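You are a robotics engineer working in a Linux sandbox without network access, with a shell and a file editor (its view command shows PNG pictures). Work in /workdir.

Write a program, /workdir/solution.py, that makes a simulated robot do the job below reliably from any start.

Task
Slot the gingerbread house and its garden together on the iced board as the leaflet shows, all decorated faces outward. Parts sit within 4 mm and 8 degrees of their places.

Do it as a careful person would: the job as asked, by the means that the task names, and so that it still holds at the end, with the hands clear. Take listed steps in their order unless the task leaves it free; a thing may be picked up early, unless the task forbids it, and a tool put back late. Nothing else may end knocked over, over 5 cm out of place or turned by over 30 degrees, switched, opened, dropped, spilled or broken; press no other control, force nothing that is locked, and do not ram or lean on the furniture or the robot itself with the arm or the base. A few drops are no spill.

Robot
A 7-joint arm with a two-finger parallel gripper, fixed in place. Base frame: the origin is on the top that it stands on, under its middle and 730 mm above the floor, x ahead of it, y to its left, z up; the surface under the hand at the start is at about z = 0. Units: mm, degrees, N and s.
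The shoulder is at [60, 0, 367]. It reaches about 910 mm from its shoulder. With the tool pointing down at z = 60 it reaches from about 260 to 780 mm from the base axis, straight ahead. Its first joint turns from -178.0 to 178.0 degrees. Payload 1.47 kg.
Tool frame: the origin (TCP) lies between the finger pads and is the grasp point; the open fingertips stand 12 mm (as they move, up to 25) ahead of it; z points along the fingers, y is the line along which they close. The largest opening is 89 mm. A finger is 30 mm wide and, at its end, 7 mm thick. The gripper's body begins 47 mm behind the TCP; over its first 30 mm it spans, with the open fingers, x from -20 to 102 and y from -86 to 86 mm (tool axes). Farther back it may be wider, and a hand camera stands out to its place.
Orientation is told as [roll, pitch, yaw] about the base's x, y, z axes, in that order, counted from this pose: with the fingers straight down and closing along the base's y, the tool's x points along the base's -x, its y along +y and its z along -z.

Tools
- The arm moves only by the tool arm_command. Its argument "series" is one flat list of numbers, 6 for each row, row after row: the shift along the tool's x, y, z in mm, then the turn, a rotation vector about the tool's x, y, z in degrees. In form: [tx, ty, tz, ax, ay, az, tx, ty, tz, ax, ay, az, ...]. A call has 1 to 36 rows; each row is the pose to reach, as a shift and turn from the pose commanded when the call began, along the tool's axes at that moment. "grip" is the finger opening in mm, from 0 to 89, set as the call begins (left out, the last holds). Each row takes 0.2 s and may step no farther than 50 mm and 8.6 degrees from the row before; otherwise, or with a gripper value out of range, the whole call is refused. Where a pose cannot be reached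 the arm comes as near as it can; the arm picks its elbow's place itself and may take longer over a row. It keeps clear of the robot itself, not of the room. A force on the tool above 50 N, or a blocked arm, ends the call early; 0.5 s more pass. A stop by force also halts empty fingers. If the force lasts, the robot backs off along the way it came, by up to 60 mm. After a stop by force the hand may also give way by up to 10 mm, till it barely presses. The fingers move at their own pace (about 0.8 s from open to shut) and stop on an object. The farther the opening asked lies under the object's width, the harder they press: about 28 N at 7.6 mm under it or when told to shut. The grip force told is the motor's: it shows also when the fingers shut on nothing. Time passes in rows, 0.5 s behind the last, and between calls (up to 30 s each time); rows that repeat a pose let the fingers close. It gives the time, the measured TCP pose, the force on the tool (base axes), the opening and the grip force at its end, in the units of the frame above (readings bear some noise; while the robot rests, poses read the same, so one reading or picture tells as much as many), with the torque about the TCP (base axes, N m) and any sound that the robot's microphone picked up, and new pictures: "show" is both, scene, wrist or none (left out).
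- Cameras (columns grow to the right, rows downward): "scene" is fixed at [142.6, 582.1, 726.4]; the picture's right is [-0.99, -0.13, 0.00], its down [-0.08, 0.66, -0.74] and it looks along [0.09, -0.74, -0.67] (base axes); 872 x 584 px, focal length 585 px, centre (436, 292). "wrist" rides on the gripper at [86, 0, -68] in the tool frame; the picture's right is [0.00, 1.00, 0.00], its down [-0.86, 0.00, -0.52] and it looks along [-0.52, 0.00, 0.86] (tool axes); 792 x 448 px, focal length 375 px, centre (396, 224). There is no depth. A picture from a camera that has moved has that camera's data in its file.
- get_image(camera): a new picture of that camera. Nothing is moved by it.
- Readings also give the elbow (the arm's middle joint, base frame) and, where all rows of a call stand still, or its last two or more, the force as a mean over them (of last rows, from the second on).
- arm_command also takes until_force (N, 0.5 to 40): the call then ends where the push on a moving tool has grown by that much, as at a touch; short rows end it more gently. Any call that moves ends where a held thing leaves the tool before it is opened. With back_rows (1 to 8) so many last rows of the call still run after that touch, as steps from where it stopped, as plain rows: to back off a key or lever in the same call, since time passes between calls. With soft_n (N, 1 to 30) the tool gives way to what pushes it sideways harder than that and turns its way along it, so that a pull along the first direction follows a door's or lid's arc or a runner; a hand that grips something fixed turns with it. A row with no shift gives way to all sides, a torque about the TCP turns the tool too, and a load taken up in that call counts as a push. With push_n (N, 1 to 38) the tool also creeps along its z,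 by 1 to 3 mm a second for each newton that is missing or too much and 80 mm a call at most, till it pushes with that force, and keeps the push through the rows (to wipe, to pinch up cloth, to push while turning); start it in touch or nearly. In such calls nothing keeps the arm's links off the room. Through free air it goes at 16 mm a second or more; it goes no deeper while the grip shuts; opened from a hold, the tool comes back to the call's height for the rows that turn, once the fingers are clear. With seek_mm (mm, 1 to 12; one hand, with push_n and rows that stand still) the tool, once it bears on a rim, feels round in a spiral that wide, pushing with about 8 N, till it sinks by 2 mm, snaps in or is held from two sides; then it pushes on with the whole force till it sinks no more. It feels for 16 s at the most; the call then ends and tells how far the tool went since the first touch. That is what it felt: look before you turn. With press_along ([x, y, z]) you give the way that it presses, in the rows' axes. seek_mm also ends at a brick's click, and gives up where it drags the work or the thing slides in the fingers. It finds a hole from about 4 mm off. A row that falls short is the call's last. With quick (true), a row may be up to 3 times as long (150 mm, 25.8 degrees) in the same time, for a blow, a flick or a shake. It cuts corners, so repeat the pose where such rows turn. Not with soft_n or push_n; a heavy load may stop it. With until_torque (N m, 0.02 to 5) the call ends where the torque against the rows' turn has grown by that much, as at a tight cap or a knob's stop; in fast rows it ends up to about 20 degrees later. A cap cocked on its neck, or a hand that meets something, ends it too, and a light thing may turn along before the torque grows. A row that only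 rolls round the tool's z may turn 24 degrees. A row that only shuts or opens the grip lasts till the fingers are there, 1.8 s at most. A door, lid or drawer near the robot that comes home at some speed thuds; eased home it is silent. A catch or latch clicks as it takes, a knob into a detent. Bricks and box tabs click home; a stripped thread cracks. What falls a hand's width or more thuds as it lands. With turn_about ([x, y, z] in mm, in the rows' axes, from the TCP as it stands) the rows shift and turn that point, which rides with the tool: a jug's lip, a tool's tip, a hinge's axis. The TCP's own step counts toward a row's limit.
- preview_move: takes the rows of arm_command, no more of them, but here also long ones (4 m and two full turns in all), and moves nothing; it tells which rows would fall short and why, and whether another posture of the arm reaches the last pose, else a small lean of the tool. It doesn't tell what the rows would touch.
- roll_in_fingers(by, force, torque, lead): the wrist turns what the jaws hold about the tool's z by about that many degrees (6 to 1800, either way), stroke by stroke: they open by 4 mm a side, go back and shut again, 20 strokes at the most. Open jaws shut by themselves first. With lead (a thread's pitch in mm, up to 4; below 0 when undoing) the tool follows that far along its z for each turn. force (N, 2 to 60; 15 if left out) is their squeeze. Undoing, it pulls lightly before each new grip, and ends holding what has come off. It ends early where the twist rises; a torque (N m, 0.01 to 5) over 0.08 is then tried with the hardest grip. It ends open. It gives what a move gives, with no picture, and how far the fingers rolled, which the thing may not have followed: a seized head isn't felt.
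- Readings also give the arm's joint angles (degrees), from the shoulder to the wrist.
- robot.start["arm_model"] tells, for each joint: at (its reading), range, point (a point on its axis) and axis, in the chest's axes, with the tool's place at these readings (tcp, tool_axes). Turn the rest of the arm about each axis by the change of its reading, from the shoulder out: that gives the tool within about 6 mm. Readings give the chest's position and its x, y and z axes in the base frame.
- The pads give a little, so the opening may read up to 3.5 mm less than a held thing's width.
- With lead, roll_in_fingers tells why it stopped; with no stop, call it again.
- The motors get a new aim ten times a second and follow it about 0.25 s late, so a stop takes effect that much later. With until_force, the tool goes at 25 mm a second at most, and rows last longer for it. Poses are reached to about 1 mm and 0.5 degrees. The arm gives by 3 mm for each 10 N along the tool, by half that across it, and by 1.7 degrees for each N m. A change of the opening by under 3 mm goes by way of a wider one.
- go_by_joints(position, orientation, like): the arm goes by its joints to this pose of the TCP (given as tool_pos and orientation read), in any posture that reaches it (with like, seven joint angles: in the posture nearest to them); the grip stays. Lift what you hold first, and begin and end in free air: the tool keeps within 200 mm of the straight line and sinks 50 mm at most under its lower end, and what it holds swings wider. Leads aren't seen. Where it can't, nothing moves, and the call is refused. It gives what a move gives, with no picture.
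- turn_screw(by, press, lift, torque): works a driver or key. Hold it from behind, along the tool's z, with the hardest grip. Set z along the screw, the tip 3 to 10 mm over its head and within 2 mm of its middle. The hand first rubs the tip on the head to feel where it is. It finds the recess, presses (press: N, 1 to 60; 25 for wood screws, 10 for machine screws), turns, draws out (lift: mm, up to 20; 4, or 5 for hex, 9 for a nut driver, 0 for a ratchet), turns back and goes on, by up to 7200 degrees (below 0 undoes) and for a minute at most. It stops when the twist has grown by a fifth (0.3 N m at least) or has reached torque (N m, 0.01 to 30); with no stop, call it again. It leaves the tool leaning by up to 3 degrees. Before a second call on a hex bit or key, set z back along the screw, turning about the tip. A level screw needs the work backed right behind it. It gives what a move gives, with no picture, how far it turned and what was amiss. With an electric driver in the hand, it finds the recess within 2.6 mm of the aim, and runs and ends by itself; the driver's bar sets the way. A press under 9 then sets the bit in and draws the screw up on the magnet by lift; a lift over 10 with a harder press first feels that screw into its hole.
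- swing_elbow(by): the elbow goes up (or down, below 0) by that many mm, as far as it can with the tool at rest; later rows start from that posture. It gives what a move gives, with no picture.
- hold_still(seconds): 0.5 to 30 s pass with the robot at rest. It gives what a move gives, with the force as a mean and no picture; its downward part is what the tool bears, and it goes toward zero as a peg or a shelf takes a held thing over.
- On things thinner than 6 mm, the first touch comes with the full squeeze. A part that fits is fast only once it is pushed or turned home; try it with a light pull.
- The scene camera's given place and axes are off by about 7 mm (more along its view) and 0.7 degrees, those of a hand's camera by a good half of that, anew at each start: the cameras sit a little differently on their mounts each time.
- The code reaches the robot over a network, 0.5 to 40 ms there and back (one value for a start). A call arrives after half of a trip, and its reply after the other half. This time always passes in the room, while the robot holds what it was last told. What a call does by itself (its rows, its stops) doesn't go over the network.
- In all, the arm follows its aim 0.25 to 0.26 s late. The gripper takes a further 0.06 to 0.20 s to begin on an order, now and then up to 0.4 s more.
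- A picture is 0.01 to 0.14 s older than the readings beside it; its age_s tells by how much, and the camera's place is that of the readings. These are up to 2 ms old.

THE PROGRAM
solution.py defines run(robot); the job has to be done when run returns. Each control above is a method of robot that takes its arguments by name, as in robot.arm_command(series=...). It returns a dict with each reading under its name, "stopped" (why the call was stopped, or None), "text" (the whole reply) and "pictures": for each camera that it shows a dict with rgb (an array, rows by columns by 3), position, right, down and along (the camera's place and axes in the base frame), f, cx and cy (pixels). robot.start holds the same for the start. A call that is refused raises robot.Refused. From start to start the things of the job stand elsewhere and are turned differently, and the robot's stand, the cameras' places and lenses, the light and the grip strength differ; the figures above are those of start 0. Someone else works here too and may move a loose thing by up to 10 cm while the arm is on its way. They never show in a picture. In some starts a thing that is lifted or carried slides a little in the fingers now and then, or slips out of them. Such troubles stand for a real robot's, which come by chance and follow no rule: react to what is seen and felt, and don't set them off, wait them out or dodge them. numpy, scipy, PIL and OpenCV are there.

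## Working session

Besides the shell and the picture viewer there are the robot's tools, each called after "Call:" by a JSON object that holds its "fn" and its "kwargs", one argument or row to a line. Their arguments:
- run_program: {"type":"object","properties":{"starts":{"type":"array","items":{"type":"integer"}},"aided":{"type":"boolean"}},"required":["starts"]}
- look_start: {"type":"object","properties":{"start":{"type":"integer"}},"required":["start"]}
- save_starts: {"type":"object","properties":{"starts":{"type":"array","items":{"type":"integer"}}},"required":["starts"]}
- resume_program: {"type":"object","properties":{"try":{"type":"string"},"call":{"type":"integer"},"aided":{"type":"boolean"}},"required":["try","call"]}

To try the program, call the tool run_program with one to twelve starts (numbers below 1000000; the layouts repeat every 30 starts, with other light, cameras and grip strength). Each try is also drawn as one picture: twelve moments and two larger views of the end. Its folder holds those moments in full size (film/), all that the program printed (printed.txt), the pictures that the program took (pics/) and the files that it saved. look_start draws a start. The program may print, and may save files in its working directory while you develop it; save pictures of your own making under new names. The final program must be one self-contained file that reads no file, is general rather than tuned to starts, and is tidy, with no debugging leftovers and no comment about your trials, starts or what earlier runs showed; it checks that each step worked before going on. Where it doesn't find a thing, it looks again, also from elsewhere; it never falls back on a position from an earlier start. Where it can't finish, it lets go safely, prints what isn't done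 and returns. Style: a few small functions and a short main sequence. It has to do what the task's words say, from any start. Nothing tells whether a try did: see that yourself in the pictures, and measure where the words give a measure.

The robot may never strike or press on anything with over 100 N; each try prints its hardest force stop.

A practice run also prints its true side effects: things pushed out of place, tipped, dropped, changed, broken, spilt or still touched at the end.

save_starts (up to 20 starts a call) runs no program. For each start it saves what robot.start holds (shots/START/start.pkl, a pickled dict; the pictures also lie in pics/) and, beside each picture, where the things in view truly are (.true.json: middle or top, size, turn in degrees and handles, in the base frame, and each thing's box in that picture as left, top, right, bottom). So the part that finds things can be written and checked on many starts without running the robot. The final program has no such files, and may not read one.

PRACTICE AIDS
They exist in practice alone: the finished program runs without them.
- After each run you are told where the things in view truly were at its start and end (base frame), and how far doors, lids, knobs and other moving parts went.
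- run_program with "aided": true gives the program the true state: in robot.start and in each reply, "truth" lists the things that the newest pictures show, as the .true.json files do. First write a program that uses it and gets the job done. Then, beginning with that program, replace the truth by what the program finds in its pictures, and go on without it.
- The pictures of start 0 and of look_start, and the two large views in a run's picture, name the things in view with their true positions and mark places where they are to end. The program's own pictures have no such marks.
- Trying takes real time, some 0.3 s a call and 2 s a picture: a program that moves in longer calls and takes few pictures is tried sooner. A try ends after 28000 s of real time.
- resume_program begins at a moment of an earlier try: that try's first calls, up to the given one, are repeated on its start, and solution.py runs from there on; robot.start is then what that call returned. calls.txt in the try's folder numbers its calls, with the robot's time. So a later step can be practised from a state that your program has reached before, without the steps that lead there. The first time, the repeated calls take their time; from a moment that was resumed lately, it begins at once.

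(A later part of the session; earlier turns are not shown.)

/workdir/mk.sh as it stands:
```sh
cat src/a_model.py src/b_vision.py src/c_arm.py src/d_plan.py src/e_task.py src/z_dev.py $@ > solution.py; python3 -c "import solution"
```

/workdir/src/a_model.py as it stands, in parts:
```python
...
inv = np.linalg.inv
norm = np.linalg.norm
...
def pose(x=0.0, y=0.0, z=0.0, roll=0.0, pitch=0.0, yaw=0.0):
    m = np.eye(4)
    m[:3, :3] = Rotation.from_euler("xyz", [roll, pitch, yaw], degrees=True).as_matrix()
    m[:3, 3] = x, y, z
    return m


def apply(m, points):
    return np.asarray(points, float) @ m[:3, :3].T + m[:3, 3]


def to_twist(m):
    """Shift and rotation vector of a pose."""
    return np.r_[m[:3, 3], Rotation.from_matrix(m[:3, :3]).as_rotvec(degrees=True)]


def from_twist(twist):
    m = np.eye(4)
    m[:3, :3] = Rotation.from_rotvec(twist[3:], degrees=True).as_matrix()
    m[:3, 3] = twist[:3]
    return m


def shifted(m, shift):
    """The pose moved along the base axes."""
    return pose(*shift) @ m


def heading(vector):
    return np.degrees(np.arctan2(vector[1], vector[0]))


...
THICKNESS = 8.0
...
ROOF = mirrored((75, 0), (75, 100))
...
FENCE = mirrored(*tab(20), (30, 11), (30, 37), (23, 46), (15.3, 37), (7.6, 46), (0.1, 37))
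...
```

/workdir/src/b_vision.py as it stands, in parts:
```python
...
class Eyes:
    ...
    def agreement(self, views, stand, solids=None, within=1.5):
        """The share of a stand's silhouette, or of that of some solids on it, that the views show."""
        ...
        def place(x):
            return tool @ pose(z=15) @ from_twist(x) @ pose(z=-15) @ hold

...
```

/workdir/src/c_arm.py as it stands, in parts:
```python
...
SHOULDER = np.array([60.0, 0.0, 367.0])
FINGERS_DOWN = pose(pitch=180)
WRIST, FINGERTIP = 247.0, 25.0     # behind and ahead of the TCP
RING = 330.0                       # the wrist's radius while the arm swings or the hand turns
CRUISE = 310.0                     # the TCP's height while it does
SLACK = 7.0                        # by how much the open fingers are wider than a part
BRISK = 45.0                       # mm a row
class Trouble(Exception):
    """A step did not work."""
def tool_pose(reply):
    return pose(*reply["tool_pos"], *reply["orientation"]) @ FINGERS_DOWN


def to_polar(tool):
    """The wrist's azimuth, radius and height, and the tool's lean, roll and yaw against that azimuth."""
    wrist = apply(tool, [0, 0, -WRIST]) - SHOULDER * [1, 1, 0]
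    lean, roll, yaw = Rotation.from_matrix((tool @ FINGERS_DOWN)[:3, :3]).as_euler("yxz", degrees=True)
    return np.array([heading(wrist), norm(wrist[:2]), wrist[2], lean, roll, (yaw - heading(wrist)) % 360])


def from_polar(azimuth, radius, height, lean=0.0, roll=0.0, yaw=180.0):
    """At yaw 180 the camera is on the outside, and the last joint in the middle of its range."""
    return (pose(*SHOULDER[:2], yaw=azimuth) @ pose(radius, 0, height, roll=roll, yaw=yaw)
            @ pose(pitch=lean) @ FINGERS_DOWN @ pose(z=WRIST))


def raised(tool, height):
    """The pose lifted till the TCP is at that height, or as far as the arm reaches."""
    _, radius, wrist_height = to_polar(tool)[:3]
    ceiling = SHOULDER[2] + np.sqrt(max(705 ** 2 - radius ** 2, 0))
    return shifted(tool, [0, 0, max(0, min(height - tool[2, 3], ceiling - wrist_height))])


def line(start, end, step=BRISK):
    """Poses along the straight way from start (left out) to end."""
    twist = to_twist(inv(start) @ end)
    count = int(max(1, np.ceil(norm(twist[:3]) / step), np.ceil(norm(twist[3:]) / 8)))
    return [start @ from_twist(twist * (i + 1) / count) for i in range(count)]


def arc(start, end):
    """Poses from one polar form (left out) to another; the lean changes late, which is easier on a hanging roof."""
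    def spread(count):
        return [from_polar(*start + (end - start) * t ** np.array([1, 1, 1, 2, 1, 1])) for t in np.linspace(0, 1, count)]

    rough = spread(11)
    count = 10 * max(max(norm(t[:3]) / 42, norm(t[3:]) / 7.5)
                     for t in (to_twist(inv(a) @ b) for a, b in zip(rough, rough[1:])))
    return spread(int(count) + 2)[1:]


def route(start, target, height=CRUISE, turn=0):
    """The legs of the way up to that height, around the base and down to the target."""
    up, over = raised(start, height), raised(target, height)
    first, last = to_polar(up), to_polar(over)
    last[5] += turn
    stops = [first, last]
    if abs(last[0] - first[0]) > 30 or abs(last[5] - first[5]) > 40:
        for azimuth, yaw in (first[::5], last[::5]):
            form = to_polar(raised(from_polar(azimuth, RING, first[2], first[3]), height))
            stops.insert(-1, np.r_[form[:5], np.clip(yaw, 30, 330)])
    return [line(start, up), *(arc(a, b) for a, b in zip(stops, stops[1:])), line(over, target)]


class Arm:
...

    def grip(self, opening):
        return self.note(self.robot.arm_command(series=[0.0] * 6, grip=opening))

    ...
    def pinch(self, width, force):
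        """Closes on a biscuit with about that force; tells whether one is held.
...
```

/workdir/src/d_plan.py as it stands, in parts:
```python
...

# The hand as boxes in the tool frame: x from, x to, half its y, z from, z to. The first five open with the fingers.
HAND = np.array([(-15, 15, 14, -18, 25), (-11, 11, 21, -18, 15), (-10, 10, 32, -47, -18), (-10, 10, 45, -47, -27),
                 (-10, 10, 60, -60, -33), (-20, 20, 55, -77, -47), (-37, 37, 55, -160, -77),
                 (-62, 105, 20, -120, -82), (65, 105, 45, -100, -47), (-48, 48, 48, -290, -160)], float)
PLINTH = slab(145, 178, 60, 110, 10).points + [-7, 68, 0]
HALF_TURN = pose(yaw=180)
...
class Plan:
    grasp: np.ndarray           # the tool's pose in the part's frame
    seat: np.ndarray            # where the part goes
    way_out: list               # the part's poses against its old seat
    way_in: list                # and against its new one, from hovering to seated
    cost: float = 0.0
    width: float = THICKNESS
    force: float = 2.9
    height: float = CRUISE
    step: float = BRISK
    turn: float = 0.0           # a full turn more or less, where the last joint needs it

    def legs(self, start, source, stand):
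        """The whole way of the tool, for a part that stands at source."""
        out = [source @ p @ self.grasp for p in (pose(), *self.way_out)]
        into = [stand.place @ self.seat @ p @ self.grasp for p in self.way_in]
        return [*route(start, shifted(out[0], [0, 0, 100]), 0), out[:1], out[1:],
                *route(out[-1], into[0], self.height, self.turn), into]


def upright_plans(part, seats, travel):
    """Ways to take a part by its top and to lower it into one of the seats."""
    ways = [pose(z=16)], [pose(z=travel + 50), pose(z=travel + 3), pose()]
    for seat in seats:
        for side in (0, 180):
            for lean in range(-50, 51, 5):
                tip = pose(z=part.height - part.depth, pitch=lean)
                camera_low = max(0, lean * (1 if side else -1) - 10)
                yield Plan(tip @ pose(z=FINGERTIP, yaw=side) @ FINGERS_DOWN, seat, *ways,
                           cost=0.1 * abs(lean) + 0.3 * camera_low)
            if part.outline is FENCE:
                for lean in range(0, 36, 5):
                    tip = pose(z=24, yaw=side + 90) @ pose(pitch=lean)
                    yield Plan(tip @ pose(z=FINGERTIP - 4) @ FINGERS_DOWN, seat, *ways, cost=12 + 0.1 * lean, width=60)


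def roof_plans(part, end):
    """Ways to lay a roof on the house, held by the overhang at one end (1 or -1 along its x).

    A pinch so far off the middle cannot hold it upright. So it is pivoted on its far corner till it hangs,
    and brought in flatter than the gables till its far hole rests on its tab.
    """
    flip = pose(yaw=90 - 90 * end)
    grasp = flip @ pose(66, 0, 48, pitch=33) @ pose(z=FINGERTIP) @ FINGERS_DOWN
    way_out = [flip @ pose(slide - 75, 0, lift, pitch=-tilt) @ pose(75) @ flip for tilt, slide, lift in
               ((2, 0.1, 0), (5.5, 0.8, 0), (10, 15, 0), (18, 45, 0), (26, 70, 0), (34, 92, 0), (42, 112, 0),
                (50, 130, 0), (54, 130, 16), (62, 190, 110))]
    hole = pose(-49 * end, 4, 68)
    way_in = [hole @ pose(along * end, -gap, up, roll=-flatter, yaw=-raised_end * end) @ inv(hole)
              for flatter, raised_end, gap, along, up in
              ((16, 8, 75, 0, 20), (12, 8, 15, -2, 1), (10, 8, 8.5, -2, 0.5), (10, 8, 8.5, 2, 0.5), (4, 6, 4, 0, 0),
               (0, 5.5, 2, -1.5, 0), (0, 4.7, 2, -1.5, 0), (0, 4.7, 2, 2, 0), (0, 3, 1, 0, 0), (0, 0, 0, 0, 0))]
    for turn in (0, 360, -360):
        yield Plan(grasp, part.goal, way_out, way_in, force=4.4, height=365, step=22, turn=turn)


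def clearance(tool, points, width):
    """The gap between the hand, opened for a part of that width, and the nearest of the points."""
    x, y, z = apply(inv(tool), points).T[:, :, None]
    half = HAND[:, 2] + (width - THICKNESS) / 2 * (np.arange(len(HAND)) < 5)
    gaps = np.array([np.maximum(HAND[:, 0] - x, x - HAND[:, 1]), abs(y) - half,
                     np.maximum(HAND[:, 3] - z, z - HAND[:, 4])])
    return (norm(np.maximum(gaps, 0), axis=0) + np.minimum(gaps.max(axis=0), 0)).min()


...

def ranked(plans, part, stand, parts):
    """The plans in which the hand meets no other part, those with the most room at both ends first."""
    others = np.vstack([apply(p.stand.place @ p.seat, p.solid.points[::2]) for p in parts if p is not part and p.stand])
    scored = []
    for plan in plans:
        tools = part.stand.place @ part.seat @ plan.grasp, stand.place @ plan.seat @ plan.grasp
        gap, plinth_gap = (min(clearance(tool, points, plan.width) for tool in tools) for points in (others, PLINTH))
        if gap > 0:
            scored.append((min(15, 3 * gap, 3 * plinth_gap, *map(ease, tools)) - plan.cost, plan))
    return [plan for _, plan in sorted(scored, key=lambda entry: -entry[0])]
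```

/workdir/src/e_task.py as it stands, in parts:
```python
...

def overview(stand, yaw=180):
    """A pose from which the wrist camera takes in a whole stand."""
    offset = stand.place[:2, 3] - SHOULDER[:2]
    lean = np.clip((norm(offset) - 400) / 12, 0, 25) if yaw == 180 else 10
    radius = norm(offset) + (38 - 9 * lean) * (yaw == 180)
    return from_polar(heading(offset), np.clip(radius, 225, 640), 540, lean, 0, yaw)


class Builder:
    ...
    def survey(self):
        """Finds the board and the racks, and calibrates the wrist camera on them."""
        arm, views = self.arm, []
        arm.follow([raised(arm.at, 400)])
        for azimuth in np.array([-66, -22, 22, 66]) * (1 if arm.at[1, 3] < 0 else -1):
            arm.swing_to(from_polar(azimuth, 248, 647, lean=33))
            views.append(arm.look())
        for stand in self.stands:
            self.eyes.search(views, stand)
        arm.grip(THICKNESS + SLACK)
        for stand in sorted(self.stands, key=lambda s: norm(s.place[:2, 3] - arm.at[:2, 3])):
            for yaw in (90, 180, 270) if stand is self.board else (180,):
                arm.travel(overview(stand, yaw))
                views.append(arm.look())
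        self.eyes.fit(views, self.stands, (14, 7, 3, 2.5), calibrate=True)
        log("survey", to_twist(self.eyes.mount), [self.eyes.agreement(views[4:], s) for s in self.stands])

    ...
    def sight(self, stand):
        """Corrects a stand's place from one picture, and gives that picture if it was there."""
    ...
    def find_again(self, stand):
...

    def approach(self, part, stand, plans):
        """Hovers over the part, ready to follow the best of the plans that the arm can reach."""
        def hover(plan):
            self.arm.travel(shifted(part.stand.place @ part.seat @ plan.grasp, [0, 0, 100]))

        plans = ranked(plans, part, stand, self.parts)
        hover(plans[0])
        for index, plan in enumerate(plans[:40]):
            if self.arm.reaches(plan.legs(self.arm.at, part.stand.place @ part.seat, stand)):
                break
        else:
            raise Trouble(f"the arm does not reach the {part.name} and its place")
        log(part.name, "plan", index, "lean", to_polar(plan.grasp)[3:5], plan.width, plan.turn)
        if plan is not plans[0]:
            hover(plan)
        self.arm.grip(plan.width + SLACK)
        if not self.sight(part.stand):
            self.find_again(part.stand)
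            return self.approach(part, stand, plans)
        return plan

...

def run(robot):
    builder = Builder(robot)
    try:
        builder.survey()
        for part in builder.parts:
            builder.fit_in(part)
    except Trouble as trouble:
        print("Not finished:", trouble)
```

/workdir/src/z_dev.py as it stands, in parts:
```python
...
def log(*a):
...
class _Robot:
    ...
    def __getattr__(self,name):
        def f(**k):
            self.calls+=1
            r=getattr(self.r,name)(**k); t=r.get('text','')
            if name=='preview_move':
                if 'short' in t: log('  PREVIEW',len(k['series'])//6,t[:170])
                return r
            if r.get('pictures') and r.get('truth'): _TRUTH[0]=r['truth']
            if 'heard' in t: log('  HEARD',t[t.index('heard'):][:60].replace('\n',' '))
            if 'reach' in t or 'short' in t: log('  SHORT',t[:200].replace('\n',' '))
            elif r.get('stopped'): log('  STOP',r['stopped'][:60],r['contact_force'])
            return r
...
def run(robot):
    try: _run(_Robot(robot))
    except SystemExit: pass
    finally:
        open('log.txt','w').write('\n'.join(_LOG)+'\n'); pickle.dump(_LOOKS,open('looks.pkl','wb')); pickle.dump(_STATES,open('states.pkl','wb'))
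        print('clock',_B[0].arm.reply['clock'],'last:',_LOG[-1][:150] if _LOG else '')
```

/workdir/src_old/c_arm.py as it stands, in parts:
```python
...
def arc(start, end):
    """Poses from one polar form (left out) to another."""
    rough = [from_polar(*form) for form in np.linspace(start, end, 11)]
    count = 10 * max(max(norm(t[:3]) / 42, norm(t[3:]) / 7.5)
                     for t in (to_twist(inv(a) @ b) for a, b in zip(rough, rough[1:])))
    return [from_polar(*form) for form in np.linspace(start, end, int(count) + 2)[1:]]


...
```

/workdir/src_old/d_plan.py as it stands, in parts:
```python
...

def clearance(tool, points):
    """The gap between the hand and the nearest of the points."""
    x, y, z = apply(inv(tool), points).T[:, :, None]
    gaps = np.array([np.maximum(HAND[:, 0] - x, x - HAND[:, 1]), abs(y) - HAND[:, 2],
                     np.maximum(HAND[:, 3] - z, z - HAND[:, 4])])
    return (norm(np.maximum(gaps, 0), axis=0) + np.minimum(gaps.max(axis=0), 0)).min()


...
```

```bash
cd /workdir && cat runs/024_start0/log.txt
```

```text
  37.1 c32 #0 joints [0.19 0.01 -0.40 -0.20 0.10 -0.10]
closed [0.19 -0.19 0.60 0.20 -0.20 0.00]
     [-0.91 0.91 0.20 0.10 -0.20 0.00]
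     [0.09 -0.39 0.50 -0.10 0.40 0.00]
     [0.39 -0.59 -0.50 -0.20 0.00 -0.00]
     [0.59 0.21 -0.50 0.30 -0.30 0.00]
     [-1.01 0.11 -0.30 -0.20 0.00 -0.00]
     [0.09 0.21 0.20 0.00 0.40 -0.00]
     [0.39 0.21 0.40 -0.10 0.00 -0.00]
open [-0.21 0.31 -1.20 0.30 -0.30 0.00]
     [-0.61 -0.09 -1.60 0.20 -0.30 0.00]
     [-0.21 0.11 -0.70 0.20 -0.30 0.00]
     [-0.31 0.01 -0.90 0.20 -0.30 0.00]
     [-0.01 0.01 -0.30 0.20 -0.30 0.00]
     [-0.71 0.11 -0.40 0.20 -0.30 0.00]
     [-0.51 -0.79 0.00 0.20 -0.30 0.00]
     [-0.01 -0.59 -0.60 0.20 -0.30 0.00]
rest [0.19 0.61 0.80 0.10 0.00 -0.00]
     [-0.41 -0.69 -1.00 -0.00 0.00 -0.00]
     [-0.41 0.31 0.20 0.10 0.00 -0.00]
     [0.79 -0.59 0.20 0.10 0.00 -0.00]
     [0.49 1.11 0.10 -0.40 0.20 0.00]
     [-0.71 0.21 -0.10 0.10 0.00 -0.00]
     [0.29 -0.49 -0.20 0.10 0.00 -0.00]
     [0.19 -0.39 -0.20 0.10 0.00 -0.00]
grip
     [0.19 -0.39 -0.30 0.10 0.00 -0.00]
     [0.19 -0.39 -0.30 0.10 0.00 -0.00]
     [-0.01 -0.29 -0.20 0.10 0.00 -0.00]
     [-0.01 -0.29 -0.20 0.10 0.00 -0.00]
     [-0.11 -0.29 -0.30 0.10 0.00 -0.00]
  72.0 c62 #0 joints [0.34 0.06 -0.50 0.10 -0.20 0.20]
closed [-0.06 0.26 0.80 -0.10 0.20 -0.30]
     [-0.26 -0.74 -0.40 -0.10 0.20 0.30]
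     [-0.46 0.16 0.40 0.20 -0.40 -0.20]
     [0.34 -0.04 -0.80 -0.20 0.30 -0.20]
     [-0.16 -0.04 0.90 0.30 0.10 0.30]
     [-0.16 0.16 -0.80 -0.30 -0.10 -0.20]
     [0.64 0.46 0.50 0.10 -0.20 -0.20]
     [0.44 0.36 0.30 0.10 -0.20 0.30]
open [-0.36 -0.24 -1.20 -0.20 0.40 -0.20]
     [-1.66 -0.24 -0.70 -0.10 0.40 -0.20]
     [-0.66 -0.04 -0.70 -0.10 0.40 -0.20]
     [-0.36 -0.24 0.20 -0.10 0.40 -0.20]
     [-0.36 -0.44 -1.10 -0.10 0.40 -0.20]
     [0.34 -0.14 -0.40 -0.10 0.40 -0.20]
     [0.14 -0.24 -0.50 -0.10 0.40 -0.20]
     [-0.06 -0.24 -0.60 -0.10 0.40 -0.20]
rest [0.04 -0.74 1.60 -0.10 -0.20 0.30]
     [-1.36 0.76 -1.40 0.10 -0.20 -0.10]
     [0.84 -0.34 -0.30 0.20 0.30 -0.10]
     [-0.26 0.46 0.70 -0.20 -0.00 0.00]
     [0.74 0.36 -0.30 -0.20 0.00 -0.10]
     [0.24 -0.94 -0.30 0.20 -0.10 0.00]
     [-1.06 0.36 -0.20 -0.20 -0.00 0.00]
     [0.14 -0.34 0.20 0.20 -0.10 0.00]
grip
     [0.14 -0.34 0.00 0.30 -0.10 0.00]
     [0.14 -0.34 -0.10 0.30 -0.10 0.00]
     [0.14 -0.34 -0.10 0.30 -0.10 0.00]
     [0.14 -0.34 -0.10 0.30 -0.10 0.00]
     [0.14 -0.34 -0.20 0.30 -0.10 0.00]
 106.7 c92 #0 joints [-0.29 0.20 -0.10 -0.10 -0.10 0.10]
closed [0.01 0.30 0.10 -0.10 -0.10 -0.00]
     [0.21 -0.30 -0.50 0.10 0.30 -0.10]
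     [-0.09 -0.50 0.70 -0.10 -0.10 -0.10]
     [-0.09 0.70 -0.80 -0.10 -0.10 -0.10]
     [0.21 -0.60 -0.20 0.20 0.40 0.40]
     [-0.89 0.30 0.60 0.30 -0.40 -0.10]
     [0.71 -0.10 0.30 -0.10 -0.10 -0.10]
     [-0.09 -0.40 -1.00 -0.10 -0.10 -0.10]
open [-0.79 0.20 0.00 -0.10 0.00 -0.10]
     [-0.29 0.70 0.30 0.10 0.30 -0.10]
     [-0.19 -0.60 0.30 0.10 0.30 -0.10]
     [0.01 0.80 1.10 0.10 0.30 -0.10]
     [0.51 0.10 0.50 0.10 0.30 -0.10]
     [0.21 0.00 0.70 0.10 0.30 -0.10]
     [-0.29 0.20 0.80 0.10 0.30 -0.10]
     [0.01 0.00 -0.20 0.10 0.30 -0.10]
rest [0.11 1.90 3.30 -0.20 -0.10 0.40]
     [-1.09 -1.60 -1.90 0.00 0.20 -0.10]
     [1.01 -0.20 -0.60 0.00 0.20 -0.10]
     [-0.09 0.50 0.30 0.10 -0.50 -0.10]
     [0.01 -0.20 0.40 0.10 0.20 -0.10]
     [-0.19 0.20 -1.10 -0.20 -0.10 0.20]
     [0.71 0.70 0.50 -0.00 0.30 0.20]
     [0.01 -0.70 0.00 0.10 -0.20 -0.20]
grip
     [0.01 -0.70 -0.10 0.10 -0.20 -0.10]
     [0.01 -0.70 -0.10 0.10 -0.20 -0.10]
     [0.01 -0.70 -0.10 0.10 -0.20 -0.10]
     [0.01 -0.70 -0.20 0.10 -0.20 -0.10]
     [0.01 -0.70 -0.20 0.10 -0.20 -0.10]
```

```bash
cd /workdir && python3 - <<'EOF'
import re
s=open('src/c_arm.py').read()
a=s.index('def route(start'); b=s.index('    def grip(self, opening)')
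new='''def stops(start, target, height=CRUISE, turn=0):
    """The way at that height from above start to above target, in polar form; a long one goes by the ring."""
    first, last = to_polar(raised(start, height)), to_polar(raised(target, height))
    last[5] += turn
    forms = [first, last]
    if abs(last[0] - first[0]) > 30 or abs(last[5] - first[5]) > 40:
        for azimuth, yaw in (first[::5], last[::5]):
            form = to_polar(raised(from_polar(azimuth, RING, first[2], first[3]), height))
            forms.insert(-1, np.r_[form[:5], np.clip(yaw, 30, 330)])
    return forms


class Arm:
    """Keeps the pose that the arm is at, and the one it was told: each move misses by a little, and anew."""

    def __init__(self, robot):
        self.robot = robot
        self.note(robot.start)
        self.aim = self.at

    def note(self, reply):
        self.reply, self.at = reply, tool_pose(reply)
        return reply

    def arrived(self, target):
        error = to_twist(inv(target) @ self.at)
        there = not self.reply["stopped"] and norm(error) < 4
        self.aim = target @ from_twist(0.2 * error) if there else self.at
        return there

    def follow(self, path, step=BRISK, **options):
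        """Runs along the poses; tells whether it got to the last one without a stop."""
        path = [p for a, b in zip([self.aim, *path], path) for p in line(a, b, step)]
        for first in range(0, len(path), 36):
            rows = [to_twist(inv(self.aim) @ p) for p in path[first:first + 36]]
            self.note(self.robot.arm_command(series=np.ravel(rows).tolist(), **options))
            if not self.arrived(path[first:first + 36][-1]):
                return False
        return True

    def rise(self, height, step=BRISK):
        return self.follow([shifted(self.aim, [0, 0, height])], step)

    def swing_to(self, form):
        """By the joints to a polar form, with the elbow on top."""
        target = from_polar(*form)
        angles = Rotation.from_matrix((target @ FINGERS_DOWN)[:3, :3]).as_euler("xyz", degrees=True)
        try:
            self.note(self.robot.go_by_joints(position=target[:3, 3].tolist(), orientation=angles.tolist(),
                                              like=[form[0], 0, 0, 120, 0, 60, np.clip(180 - form[5], -170, 170)]))
        except self.robot.Refused:
            return self.follow(arc(to_polar(self.aim), np.array(form)))
        return self.arrived(target)

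    def travel(self, target, height=CRUISE, turn=0, step=BRISK):
        """Up to that height, around the base and down to the target."""
        first, *forms = stops(self.aim, target, height, turn)
        if norm(from_polar(*first) - self.aim) > 5:
            self.follow([from_polar(*first)], step)
        for form in forms:
            self.swing_to(form)
        return norm(target - self.aim) < 1 or self.follow([target], step)

    def reaches(self, path, height=CRUISE, turn=0):
        """Asks the robot whether it could travel to the first of the poses and run along the others."""
        forms = stops(self.aim, path[0], height, turn)
        legs = [*(arc(a, b) for a, b in zip(forms, forms[1:])), path]
        stride = int(np.ceil(sum(map(len, legs)) / (36 - len(legs))))
        rows = [to_twist(inv(self.aim) @ p) for leg in legs for p in leg[::-stride][::-1]]
        try:
            return "would fall short" not in self.robot.preview_move(series=np.ravel(rows).tolist())["text"]
        except self.robot.Refused:
            return False

'''
s=s[:a]+new+s[b:]
s=s.replace('''    ceiling = SHOULDER[2] + np.sqrt(max(705 ** 2 - radius ** 2, 0))''','''    ceiling = SHOULDER[2] + np.sqrt(max(630 ** 2 - (radius - 76) ** 2, 0))''')
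s=s.replace('''    """Poses from one polar form (left out) to another; the lean changes late, which is easier on a hanging roof."""
    def spread(count):
        return [from_polar(*start + (end - start) * t ** np.array([1, 1, 1, 2, 1, 1])) for t in np.linspace(0, 1, count)]''','''    """Poses from one polar form (left out) to another."""
    def spread(count):
        return [from_polar(*form) for form in np.linspace(start, end, count)]''')
open('src/c_arm.py','w').write(s)

s=open('src/d_plan.py').read()
a=s.index('    def legs(self'); b=s.index('def upright_plans')
s=s[:a].rstrip()+'\n\n\n'+s[b:]
s=s.replace("(62, 190, 110)","(62, 225, 110)")
a=s.index('def ranked(')
s=s[:a]+'''def ranked(plans, source, stand, others):
    """The plans in which the hand meets none of the other parts, those with the most room at both ends first."""
    points = np.vstack([apply(p.stand.place @ p.seat, p.solid.points[::2]) for p in others])
    scored = []
    for plan in plans:
        tools = source @ plan.grasp, stand.place @ plan.seat @ plan.grasp
        gap, plinth_gap = (min(clearance(tool, cloud, plan.width) for tool in tools) for cloud in (points, PLINTH))
        if gap > 0:
            scored.append((min(15, 3 * gap, 3 * plinth_gap, *map(ease, tools)) - plan.cost, plan))
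    return [plan for _, plan in sorted(scored, key=lambda entry: -entry[0])]
'''
a=s.index('            if part.outline is FENCE:'); b=s.index('def roof_plans')
s=s[:a]+'\n\n'+s[b:]
s=s.replace("    width: float = THICKNESS\n","").replace(", plan.width) for tool",") for tool")
s=s.replace('''def clearance(tool, points, width):
    """The gap between the hand, opened for a part of that width, and the nearest of the points."""
    x, y, z = apply(inv(tool), points).T[:, :, None]
    half = HAND[:, 2] + (width - THICKNESS) / 2 * (np.arange(len(HAND)) < 5)
    gaps = np.array([np.maximum(HAND[:, 0] - x, x - HAND[:, 1]), abs(y) - half,''','''def clearance(tool, points):
    """The gap between the hand and the nearest of the points."""
    x, y, z = apply(inv(tool), points).T[:, :, None]
    gaps = np.array([np.maximum(HAND[:, 0] - x, x - HAND[:, 1]), abs(y) - HAND[:, 2],''')
s=s.replace(" The first five open with the fingers.","")
open('src/d_plan.py','w').write(s)

s=open('src/e_task.py').read()
s=s.replace("arm.swing_to(from_polar(azimuth, 248, 647, lean=33))","arm.swing_to([azimuth, 248, 647, 33, 0, 180])")
a=s.index('    def approach(self'); b=s.index('def run(robot)')
new='''    def choose(self, part, source, stand, plans):
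        """The best of the plans that the arm can follow, for the part standing at source; None if there is none."""
        others = [p for p in self.parts if p is not part]
        for index, plan in enumerate(ranked(plans, source, stand, others)[:40]):
            way_out = [source @ p @ plan.grasp for p in (pose(z=100), pose(), *plan.way_out)]
            way_in = [stand.place @ plan.seat @ p @ plan.grasp for p in plan.way_in]
            if self.arm.reaches(way_in, plan.height, plan.turn) and self.arm.reaches(way_out):
                log(part.name, "plan", index, "lean", to_polar(plan.grasp)[3:5], plan.turn)
                return plan
        return None

    def stage(self, part):
        """Waits between the part and the board, in a posture from which both are easy to reach."""
        azimuth = np.mean([heading(stand.place[:2, 3] - SHOULDER[:2]) for stand in (part.stand, self.board)])
        self.arm.travel(from_polar(azimuth, RING, CRUISE + WRIST))

    def pick(self, part, plan):
        arm, stand = self.arm, part.stand
        arm.travel(stand.place @ part.seat @ pose(z=100) @ plan.grasp)
        arm.grip(THICKNESS + SLACK)
        if not self.sight(stand):
            self.find_again(stand)
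            return self.pick(part, plan)
        source = stand.place @ part.seat
        target = source @ plan.grasp
        arm.follow([shifted(target, [0, 0, 70])])
        if not arm.follow([target], 5, until_force=3.5):
            raise Trouble(f"the fingers met something above the {part.name}")
        if not arm.pinch(THICKNESS, plan.force):
            raise Trouble(f"the fingers get no hold of the {part.name}")
        log("  grasp", to_twist(inv(target) @ arm.at), arm.reply["grip_force"])
        in_plane = to_twist(inv(arm.at) @ target) * [1, 0, 1, 0, 1, 0]
        part.stand, self.held, self.hold = None, part, from_twist(in_plane) @ inv(plan.grasp)
        self.sight(stand)
        arm.follow([source @ p @ inv(self.hold) for p in plan.way_out], 5)
        self.sight(stand)

    def lower(self, part, seat, plan):
        """Feels for the slot with an upright part, and slides it home."""
        arm = self.arm

        def tool(x, y, z):
            return seat @ pose(x, y, z) @ inv(self.hold)

        gap = plan.way_in[1][2, 3]
        arm.follow([tool(0, 0, gap)], 5, until_force=3)
        for x, y in FEELING:
            arm.follow([tool(x, y, gap)], 5)
            if arm.follow([tool(x, y, max(gap - 8, 3))], 0.6, until_force=2):
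                arm.follow([tool(x, y, 2)], 2, until_force=3) and arm.follow([tool(x, y, -1)], 0.6, until_force=2.5)
            gap = (inv(seat) @ arm.at @ self.hold)[2, 3]
            log("  lower", (x, y), to_twist(inv(seat) @ arm.at @ self.hold), arm.reply["contact_force"])
            if gap < 1.5:
                return True
            gap += 3
            arm.rise(3)
        return False

    def insert(self, part, stand, plan):
        arm = self.arm

        def tools():
            return [stand.place @ plan.seat @ p @ inv(self.hold) for p in plan.way_in]

        arm.travel(tools()[0], plan.height, plan.turn, plan.step)
        if not self.sight(stand):
            self.find_again(stand)
            arm.travel(tools()[0], plan.height, plan.turn, plan.step)
            self.sight(stand)
        if plan.step < BRISK:
            done = arm.follow(tools()[1:2], 5, until_force=3)
            self.sight(stand)
            for tool in tools()[2:]:
                done = arm.follow([tool], 2, until_force=3)
                log("  lay", done, to_twist(inv(tool @ self.hold) @ arm.at @ self.hold), arm.reply["contact_force"])
                self.sight(stand)
            done = norm(to_twist(inv(stand.place @ plan.seat) @ arm.at @ self.hold)) < 3
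        else:
            done = self.lower(part, stand.place @ plan.seat, plan)
        self.sight(stand)
        if not done:
            raise Trouble(f"the {part.name} does not go in")
        arm.grip(THICKNESS + SLACK - 2)
        part.stand, part.seat, self.held = stand, plan.seat, None
        if plan.step < BRISK:
            arm.follow([arm.aim @ pose(z=-60)], 5, until_force=4)
        arm.rise(40, 10)
        arm.rise(60)
        view = self.sight(stand)
        if view:
            log("  placed", part, stand.place @ plan.seat, self.eyes.agreement([view], stand, [(part.solid, stand.place @ plan.seat, stand.top)]))

    def transfer(self, part, stand, plan):
        self.pick(part, plan)
        self.insert(part, stand, plan)

    def plan_for(self, part, source):
        if part.outline is ROOF:
            plans = roof_plans(part, 1 if (inv(part.stand.place) @ source)[0, 0] > 0 else -1)
        else:
            plans = upright_plans(part, [part.goal] + [part.goal @ HALF_TURN] * part.two_faced, part.travel)
        return self.choose(part, source, self.board, plans)

    def fit_in(self, part):
        self.stage(part)
        rack = part.stand
        plan = self.plan_for(part, rack.place @ part.seat)
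        if not plan and part.outline is ROOF:
            for seat in (pose(0, y, 6, yaw=yaw) for y in (19.5, part.seat[1, 3]) for yaw in (180, 0)):
                plan = self.plan_for(part, rack.place @ seat)
                detour = plan and self.choose(part, rack.place @ part.seat, rack, upright_plans(part, [seat], 12))
                if detour:
                    self.transfer(part, rack, detour)
                    break
        if not plan:
            raise Trouble(f"the arm does not reach the {part.name} and its place")
        self.transfer(part, self.board, plan)


'''
s=s[:a]+new+s[b:]
s=s.replace('''def overview(''','''# Offsets along and across a slot at which to try a part that does not go in, the likelier ones first.
FEELING = sorted(((1.1 * x, 0.9 * y) for x in range(-3, 4) for y in range(-2, 3)),
                 key=lambda offset: norm(np.multiply(offset, [1, 1.4])))[:21]


def overview(''',1)
open('src/e_task.py','w').write(s)
s=open('src/z_dev.py').read()
s=s.replace('''            r=getattr(self.r,name)(**k); t=r.get('text','')''','''            try: r=getattr(self.r,name)(**k)
            except self.Refused as e:
                self.calls-=1; log('  REFUSED',name,str(e)[:150]); raise
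            t=r.get('text','')''')
s=s.replace("if 'short' in t: log('  PREVIEW',len(k['series'])//6,t[:170])","if 'short' in t: log('  PREVIEW',len(k['series'])//6,t[t.find('(row'):][:75])")
s=s.replace("elif r.get('stopped'): log('  STOP',r['stopped'][:60],r['contact_force'])","elif r.get('stopped') and 'changed by' not in r['stopped']: log('  STOP',r['stopped'][:80],r['contact_force'])")
s=s.replace("log('  SHORT',t[:200].replace('\\n',' '))","log('  SHORT',name,r['joint angles'],t[max(t.find('reach'),t.find('short'))-60:][:160].replace('\\n',' '))")
s=s.replace("def run(robot):\n    try:","def run(robot):\n    import time; t0=time.process_time()\n    try:").replace("print('clock',","print('cpu %.0f'%(time.process_time()-t0),'clock',")
open('src/z_dev.py','w').write(s)
EOF
sh mk.sh
```

```text
(no output)
```

Call:
{"fn": "run_program", "kwargs": {
  "starts": [17,19,16,0,26],
  "aided": true
}}

```text
start 17: the program ran to its end; ended at 538 s after 421 calls; force stops 0; side effects: ginger roof2 is still touched; picture: runs/025_start17/film.png
truly, at the start (base frame, mm): iced board middle [405.0, 73.0, 10.0], turned -139.0 degrees; ridge biscuit middle [287.0, -291.0, 36.0], turned -119.0 degrees; door gable middle [689.0, 231.0, 63.0], turned -135.0 degrees; window gable middle [717.0, 203.0, 63.0], turned -135.0 degrees; chimney biscuit middle [120.0, -295.0, 36.0], turned -119.0 degrees; gingerbread man middle [245.0, -170.0, 44.0], turned -119.0 degrees; snowman biscuit middle [203.0, -244.0, 45.0], turned -119.0 degrees; wall biscuit middle [579.0, 342.0, 43.0], turned -135.0 degrees; roof biscuit middle [634.0, 286.0, 56.0], turned -135.0 degrees; forked tree biscuit middle [162.0, -318.0, 47.0], turned -119.0 degrees; pointed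 tree biscuit middle [287.0, -194.0, 51.0], turned -119.0 degrees; fence biscuit middle [203.0, -146.0, 30.0], turned -119.0 degrees; wall biscuit middle [607.0, 314.0, 43.0], turned -135.0 degrees; roof biscuit middle [662.0, 259.0, 56.0], turned -135.0 degrees; forked tree biscuit middle [203.0, -342.0, 47.0], turned -119.0 degrees; pointed tree biscuit middle [245.0, -268.0, 51.0], turned -119.0 degrees
truly, at the end (base frame, mm): iced board middle [405.0, 73.0, 9.0], turned -139.0 degrees; ridge biscuit middle [424.0, 51.0, 137.0], turned -49.0 degrees; door gable middle [396.0, 85.0, 76.0], turned -139.0 degrees; window gable middle [455.0, 17.0, 76.0], turned 41.0 degrees; chimney biscuit middle [120.0, -295.0, 36.0], turned -119.0 degrees; gingerbread man middle [245.0, -170.0, 44.0], turned -119.0 degrees; snowman biscuit middle [203.0, -244.0, 45.0], turned -119.0 degrees; wall biscuit middle [459.0, 80.0, 43.0], turned 131.0 degrees; roof biscuit middle [634.0, 286.0, 56.0], turned -135.0 degrees; forked tree biscuit middle [162.0, -318.0, 47.0], turned -119.0 degrees; pointed tree biscuit middle [287.0, -194.0, 51.0], turned -119.0 degrees; fence biscuit middle [203.0, -146.0, 30.0], turned -119.0 degrees; wall biscuit middle [391.0, 21.0, 43.0], turned -49.0 degrees; roof biscuit middle [376.0, 8.0, 100.0], turned -40.0 degrees; forked tree biscuit middle [203.0, -342.0, 47.0], turned -119.0 degrees; pointed tree biscuit middle [245.0, -268.0, 51.0], turned -119.0 degrees
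Not finished: the right roof does not go in
cpu 20 clock 538.1 last:  538.1 c420 #53   held true[1.3 -4.5 -14.5] yaw 12 tilt 47 [0.00 -0.00 0.00 -0.00 -0.00 0.00] 0.00 F 5.8

start 19: the program ran to its end; ended at 452 s after 338 calls; force stops 0; side effects: ginger roof2 is still touched; picture: runs/025_start19/film.png
truly, at the start (base frame, mm): iced board middle [312.0, 243.0, 10.0], turned -87.0 degrees; ridge biscuit middle [342.0, -93.0, 36.0], turned -94.0 degrees; door gable middle [289.0, 549.0, 63.0], turned -90.0 degrees; window gable middle [328.0, 549.0, 63.0], turned -90.0 degrees; chimney biscuit middle [192.0, -167.0, 36.0], turned -94.0 degrees; gingerbread man middle [252.0, -1.0, 44.0], turned -94.0 degrees; snowman biscuit middle [246.0, -86.0, 45.0], turned -94.0 degrees; wall biscuit middle [133.0, 548.0, 43.0], turned -90.0 degrees; roof biscuit middle [211.0, 549.0, 56.0], turned -90.0 degrees; forked tree biscuit middle [240.0, -171.0, 47.0], turned -94.0 degrees; pointed tree biscuit middle [300.0, -5.0, 51.0], turned -94.0 degrees; fence biscuit middle [204.0, 2.0, 30.0], turned -94.0 degrees; wall biscuit middle [172.0, 549.0, 43.0], turned -90.0 degrees; roof biscuit middle [250.0, 549.0, 56.0], turned -90.0 degrees; forked tree biscuit middle [288.0, -174.0, 47.0], turned -94.0 degrees; pointed tree biscuit middle [294.0, -89.0, 51.0], turned -94.0 degrees
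truly, at the end (base frame, mm): iced board middle [312.0, 243.0, 10.0], turned -87.0 degrees; ridge biscuit middle [342.0, 245.0, 137.0], turned 3.0 degrees; door gable middle [297.0, 243.0, 76.0], turned -87.0 degrees; window gable middle [387.0, 248.0, 76.0], turned 93.0 degrees; chimney biscuit middle [192.0, -167.0, 36.0], turned -94.0 degrees; gingerbread man middle [252.0, -1.0, 44.0], turned -94.0 degrees; snowman biscuit middle [246.0, -86.0, 45.0], turned -94.0 degrees; wall biscuit middle [340.0, 290.0, 44.0], turned -177.0 degrees; roof biscuit middle [211.0, 549.0, 56.0], turned -90.0 degrees; forked tree biscuit middle [240.0, -171.0, 47.0], turned -94.0 degrees; pointed tree biscuit middle [300.0, -5.0, 51.0], turned -94.0 degrees; fence biscuit middle [204.0, 2.0, 30.0], turned -94.0 degrees; wall biscuit middle [345.0, 200.0, 44.0], turned 3.0 degrees; roof biscuit middle [344.0, 184.0, 104.0], turned 7.0 degrees; forked tree biscuit middle [288.0, -174.0, 47.0], turned -94.0 degrees; pointed tree biscuit middle [294.0, -89.0, 51.0], turned -94.0 degrees
Not finished: the right roof does not go in
cpu 21 clock 451.9 last:  451.9 c337 #53   held true[-0.5 -4.5 -8.1] yaw 7 tilt 46 [0.00 0.00 -0.00 -0.00 0.00 -0.00] 0.00 F 6.4

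start 16: the program ran to its end; ended at 444 s after 347 calls; force stops 0; side effects: ginger roof2 is still touched; picture: runs/025_start16/film.png
truly, at the start (base frame, mm): iced board middle [292.0, 47.0, 10.0], turned -88.0 degrees; ridge biscuit middle [230.0, -322.0, 36.0], turned -104.0 degrees; door gable middle [249.0, 325.0, 63.0], turned -95.0 degrees; window gable middle [288.0, 322.0, 63.0], turned -95.0 degrees; chimney biscuit middle [70.0, -371.0, 36.0], turned -104.0 degrees; gingerbread man middle [157.0, -217.0, 44.0], turned -104.0 degrees; snowman biscuit middle [137.0, -299.0, 45.0], turned -104.0 degrees; roof biscuit middle [172.0, 332.0, 56.0], turned -95.0 degrees; forked tree biscuit middle [117.0, -382.0, 47.0], turned -104.0 degrees; pointed tree biscuit middle [204.0, -228.0, 51.0], turned -104.0 degrees; fence biscuit middle [110.0, -205.0, 30.0], turned -104.0 degrees; roof biscuit middle [211.0, 328.0, 56.0], turned -95.0 degrees; forked tree biscuit middle [163.0, -393.0, 47.0], turned -104.0 degrees; pointed tree biscuit middle [183.0, -311.0, 51.0], turned -104.0 degrees; fence biscuit middle [90.0, -288.0, 30.0], turned -104.0 degrees; gingerbread house leaflet middle [560.0, -52.0, 133.0], turned -89.0 degrees
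truly, at the end (base frame, mm): iced board middle [292.0, 47.0, 10.0], turned -88.0 degrees; ridge biscuit middle [320.0, 49.0, 137.0], turned 2.0 degrees; door gable middle [276.0, 48.0, 76.0], turned -88.0 degrees; window gable middle [367.0, 50.0, 76.0], turned 91.0 degrees; chimney biscuit middle [70.0, -371.0, 36.0], turned -104.0 degrees; gingerbread man middle [157.0, -217.0, 44.0], turned -104.0 degrees; snowman biscuit middle [137.0, -299.0, 45.0], turned -104.0 degrees; wall biscuit middle [321.0, 93.0, 44.0], turned -179.0 degrees; roof biscuit middle [171.0, 332.0, 56.0], turned -95.0 degrees; forked tree biscuit middle [117.0, -382.0, 47.0], turned -104.0 degrees; pointed tree biscuit middle [204.0, -228.0, 51.0], turned -104.0 degrees; fence biscuit middle [110.0, -205.0, 30.0], turned -104.0 degrees; wall biscuit middle [323.0, 3.0, 44.0], turned 1.0 degrees; roof biscuit middle [321.0, -12.0, 105.0], turned 6.0 degrees; forked tree biscuit middle [163.0, -393.0, 47.0], turned -104.0 degrees; pointed tree biscuit middle [183.0, -311.0, 51.0], turned -104.0 degrees
Not finished: the right roof does not go in
cpu 19 clock 444.3 last:  444.3 c346 #53   held true[-0.6 -5.0 -7.3] yaw 8 tilt 46 [0.00 -0.00 -0.00 0.00 -0.00 0.00] 0.00 F 6.2

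start 0: the program ran to its end; ended at 444 s after 345 calls; force stops 0; side effects: ginger roof2 is still touched; picture: runs/025_start0/film.png
truly, at the start (base frame, mm): iced board middle [292.0, -118.0, 10.0], turned -94.0 degrees; ridge biscuit middle [357.0, -483.0, 36.0], turned -110.0 degrees; door gable middle [327.0, 212.0, 63.0], turned -86.0 degrees; window gable middle [366.0, 214.0, 63.0], turned -86.0 degrees; chimney biscuit middle [192.0, -513.0, 36.0], turned -110.0 degrees; gingerbread man middle [296.0, -371.0, 44.0], turned -110.0 degrees; snowman biscuit middle [267.0, -450.0, 45.0], turned -110.0 degrees; wall biscuit middle [171.0, 201.0, 43.0], turned -86.0 degrees; roof biscuit middle [249.0, 206.0, 56.0], turned -86.0 degrees; forked tree biscuit middle [237.0, -530.0, 47.0], turned -110.0 degrees; pointed tree biscuit middle [341.0, -387.0, 51.0], turned -110.0 degrees; fence biscuit middle [251.0, -354.0, 30.0], turned -110.0 degrees; wall biscuit middle [210.0, 204.0, 43.0], turned -86.0 degrees; roof biscuit middle [288.0, 209.0, 56.0], turned -86.0 degrees; forked tree biscuit middle [282.0, -547.0, 47.0], turned -110.0 degrees; pointed tree biscuit middle [312.0, -467.0, 51.0], turned -110.0 degrees
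truly, at the end (base frame, mm): iced board middle [292.0, -118.0, 9.0], turned -94.0 degrees; ridge biscuit middle [322.0, -121.0, 137.0], turned 176.0 degrees; door gable middle [277.0, -118.0, 76.0], turned -94.0 degrees; window gable middle [367.0, -123.0, 76.0], turned 86.0 degrees; chimney biscuit middle [192.0, -513.0, 36.0], turned -110.0 degrees; gingerbread man middle [296.0, -371.0, 44.0], turned -110.0 degrees; snowman biscuit middle [267.0, -450.0, 45.0], turned -110.0 degrees; wall biscuit middle [325.0, -76.0, 43.0], turned 176.0 degrees; roof biscuit middle [249.0, 206.0, 56.0], turned -86.0 degrees; forked tree biscuit middle [237.0, -530.0, 47.0], turned -110.0 degrees; pointed tree biscuit middle [341.0, -387.0, 51.0], turned -110.0 degrees; fence biscuit middle [251.0, -354.0, 30.0], turned -110.0 degrees; wall biscuit middle [319.0, -165.0, 43.0], turned -4.0 degrees; roof biscuit middle [318.0, -170.0, 106.0], turned -8.0 degrees; forked tree biscuit middle [282.0, -547.0, 47.0], turned -110.0 degrees; pointed tree biscuit middle [312.0, -467.0, 51.0], turned -110.0 degrees
Not finished: the right roof does not go in
cpu 20 clock 444.1 last:  444.1 c344 #53   held true[-1.1 -0.0 0.9] yaw -1 tilt 44 [0.00 -0.00 0.00 -0.00 -0.00 0.00] 0.00 F 4.5

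start 26: the program ran to its end; ended at 501 s after 378 calls; force stops 0; side effects: ginger roof2 is still touched; picture: runs/025_start26/film.png
truly, at the start (base frame, mm): iced board middle [291.0, -261.0, 10.0], turned -86.0 degrees; ridge biscuit middle [285.0, -595.0, 36.0], turned -74.0 degrees; door gable middle [387.0, 64.0, 63.0], turned -86.0 degrees; window gable middle [425.0, 67.0, 63.0], turned -86.0 degrees; chimney biscuit middle [170.0, -716.0, 36.0], turned -74.0 degrees; gingerbread man middle [170.0, -540.0, 44.0], turned -74.0 degrees; snowman biscuit middle [193.0, -621.0, 45.0], turned -74.0 degrees; wall biscuit middle [231.0, 53.0, 43.0], turned -86.0 degrees; roof biscuit middle [309.0, 59.0, 56.0], turned -86.0 degrees; forked tree biscuit middle [216.0, -703.0, 47.0], turned -74.0 degrees; pointed tree biscuit middle [216.0, -527.0, 51.0], turned -74.0 degrees; fence biscuit middle [123.0, -553.0, 30.0], turned -74.0 degrees; wall biscuit middle [270.0, 56.0, 43.0], turned -86.0 degrees; roof biscuit middle [348.0, 61.0, 56.0], turned -86.0 degrees; forked tree biscuit middle [262.0, -690.0, 47.0], turned -74.0 degrees; pointed tree biscuit middle [239.0, -608.0, 51.0], turned -74.0 degrees
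truly, at the end (base frame, mm): iced board middle [291.0, -261.0, 10.0], turned -86.0 degrees; ridge biscuit middle [321.0, -259.0, 137.0], turned 4.0 degrees; door gable middle [276.0, -261.0, 76.0], turned -86.0 degrees; window gable middle [366.0, -256.0, 76.0], turned 94.0 degrees; chimney biscuit middle [170.0, -716.0, 36.0], turned -74.0 degrees; gingerbread man middle [170.0, -540.0, 44.0], turned -74.0 degrees; snowman biscuit middle [193.0, -621.0, 45.0], turned -74.0 degrees; wall biscuit middle [318.0, -214.0, 44.0], turned -176.0 degrees; roof biscuit middle [309.0, 59.0, 56.0], turned -86.0 degrees; forked tree biscuit middle [216.0, -703.0, 47.0], turned -74.0 degrees; pointed tree biscuit middle [216.0, -527.0, 51.0], turned -74.0 degrees; fence biscuit middle [123.0, -553.0, 30.0], turned -74.0 degrees; wall biscuit middle [324.0, -304.0, 44.0], turned 4.0 degrees; roof biscuit middle [323.0, -320.0, 103.0], turned 9.0 degrees; forked tree biscuit middle [262.0, -690.0, 47.0], turned -74.0 degrees; pointed tree biscuit middle [239.0, -608.0, 51.0], turned -74.0 degrees
Not finished: the right roof does not go in
cpu 20 clock 501.0 last:  501.0 c377 #53   held true[-0.3 -4.2 -9.8] yaw 8 tilt 47 [0.00 0.00 0.00 -0.00 0.00 -0.00] 0.00 F 6.8
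```

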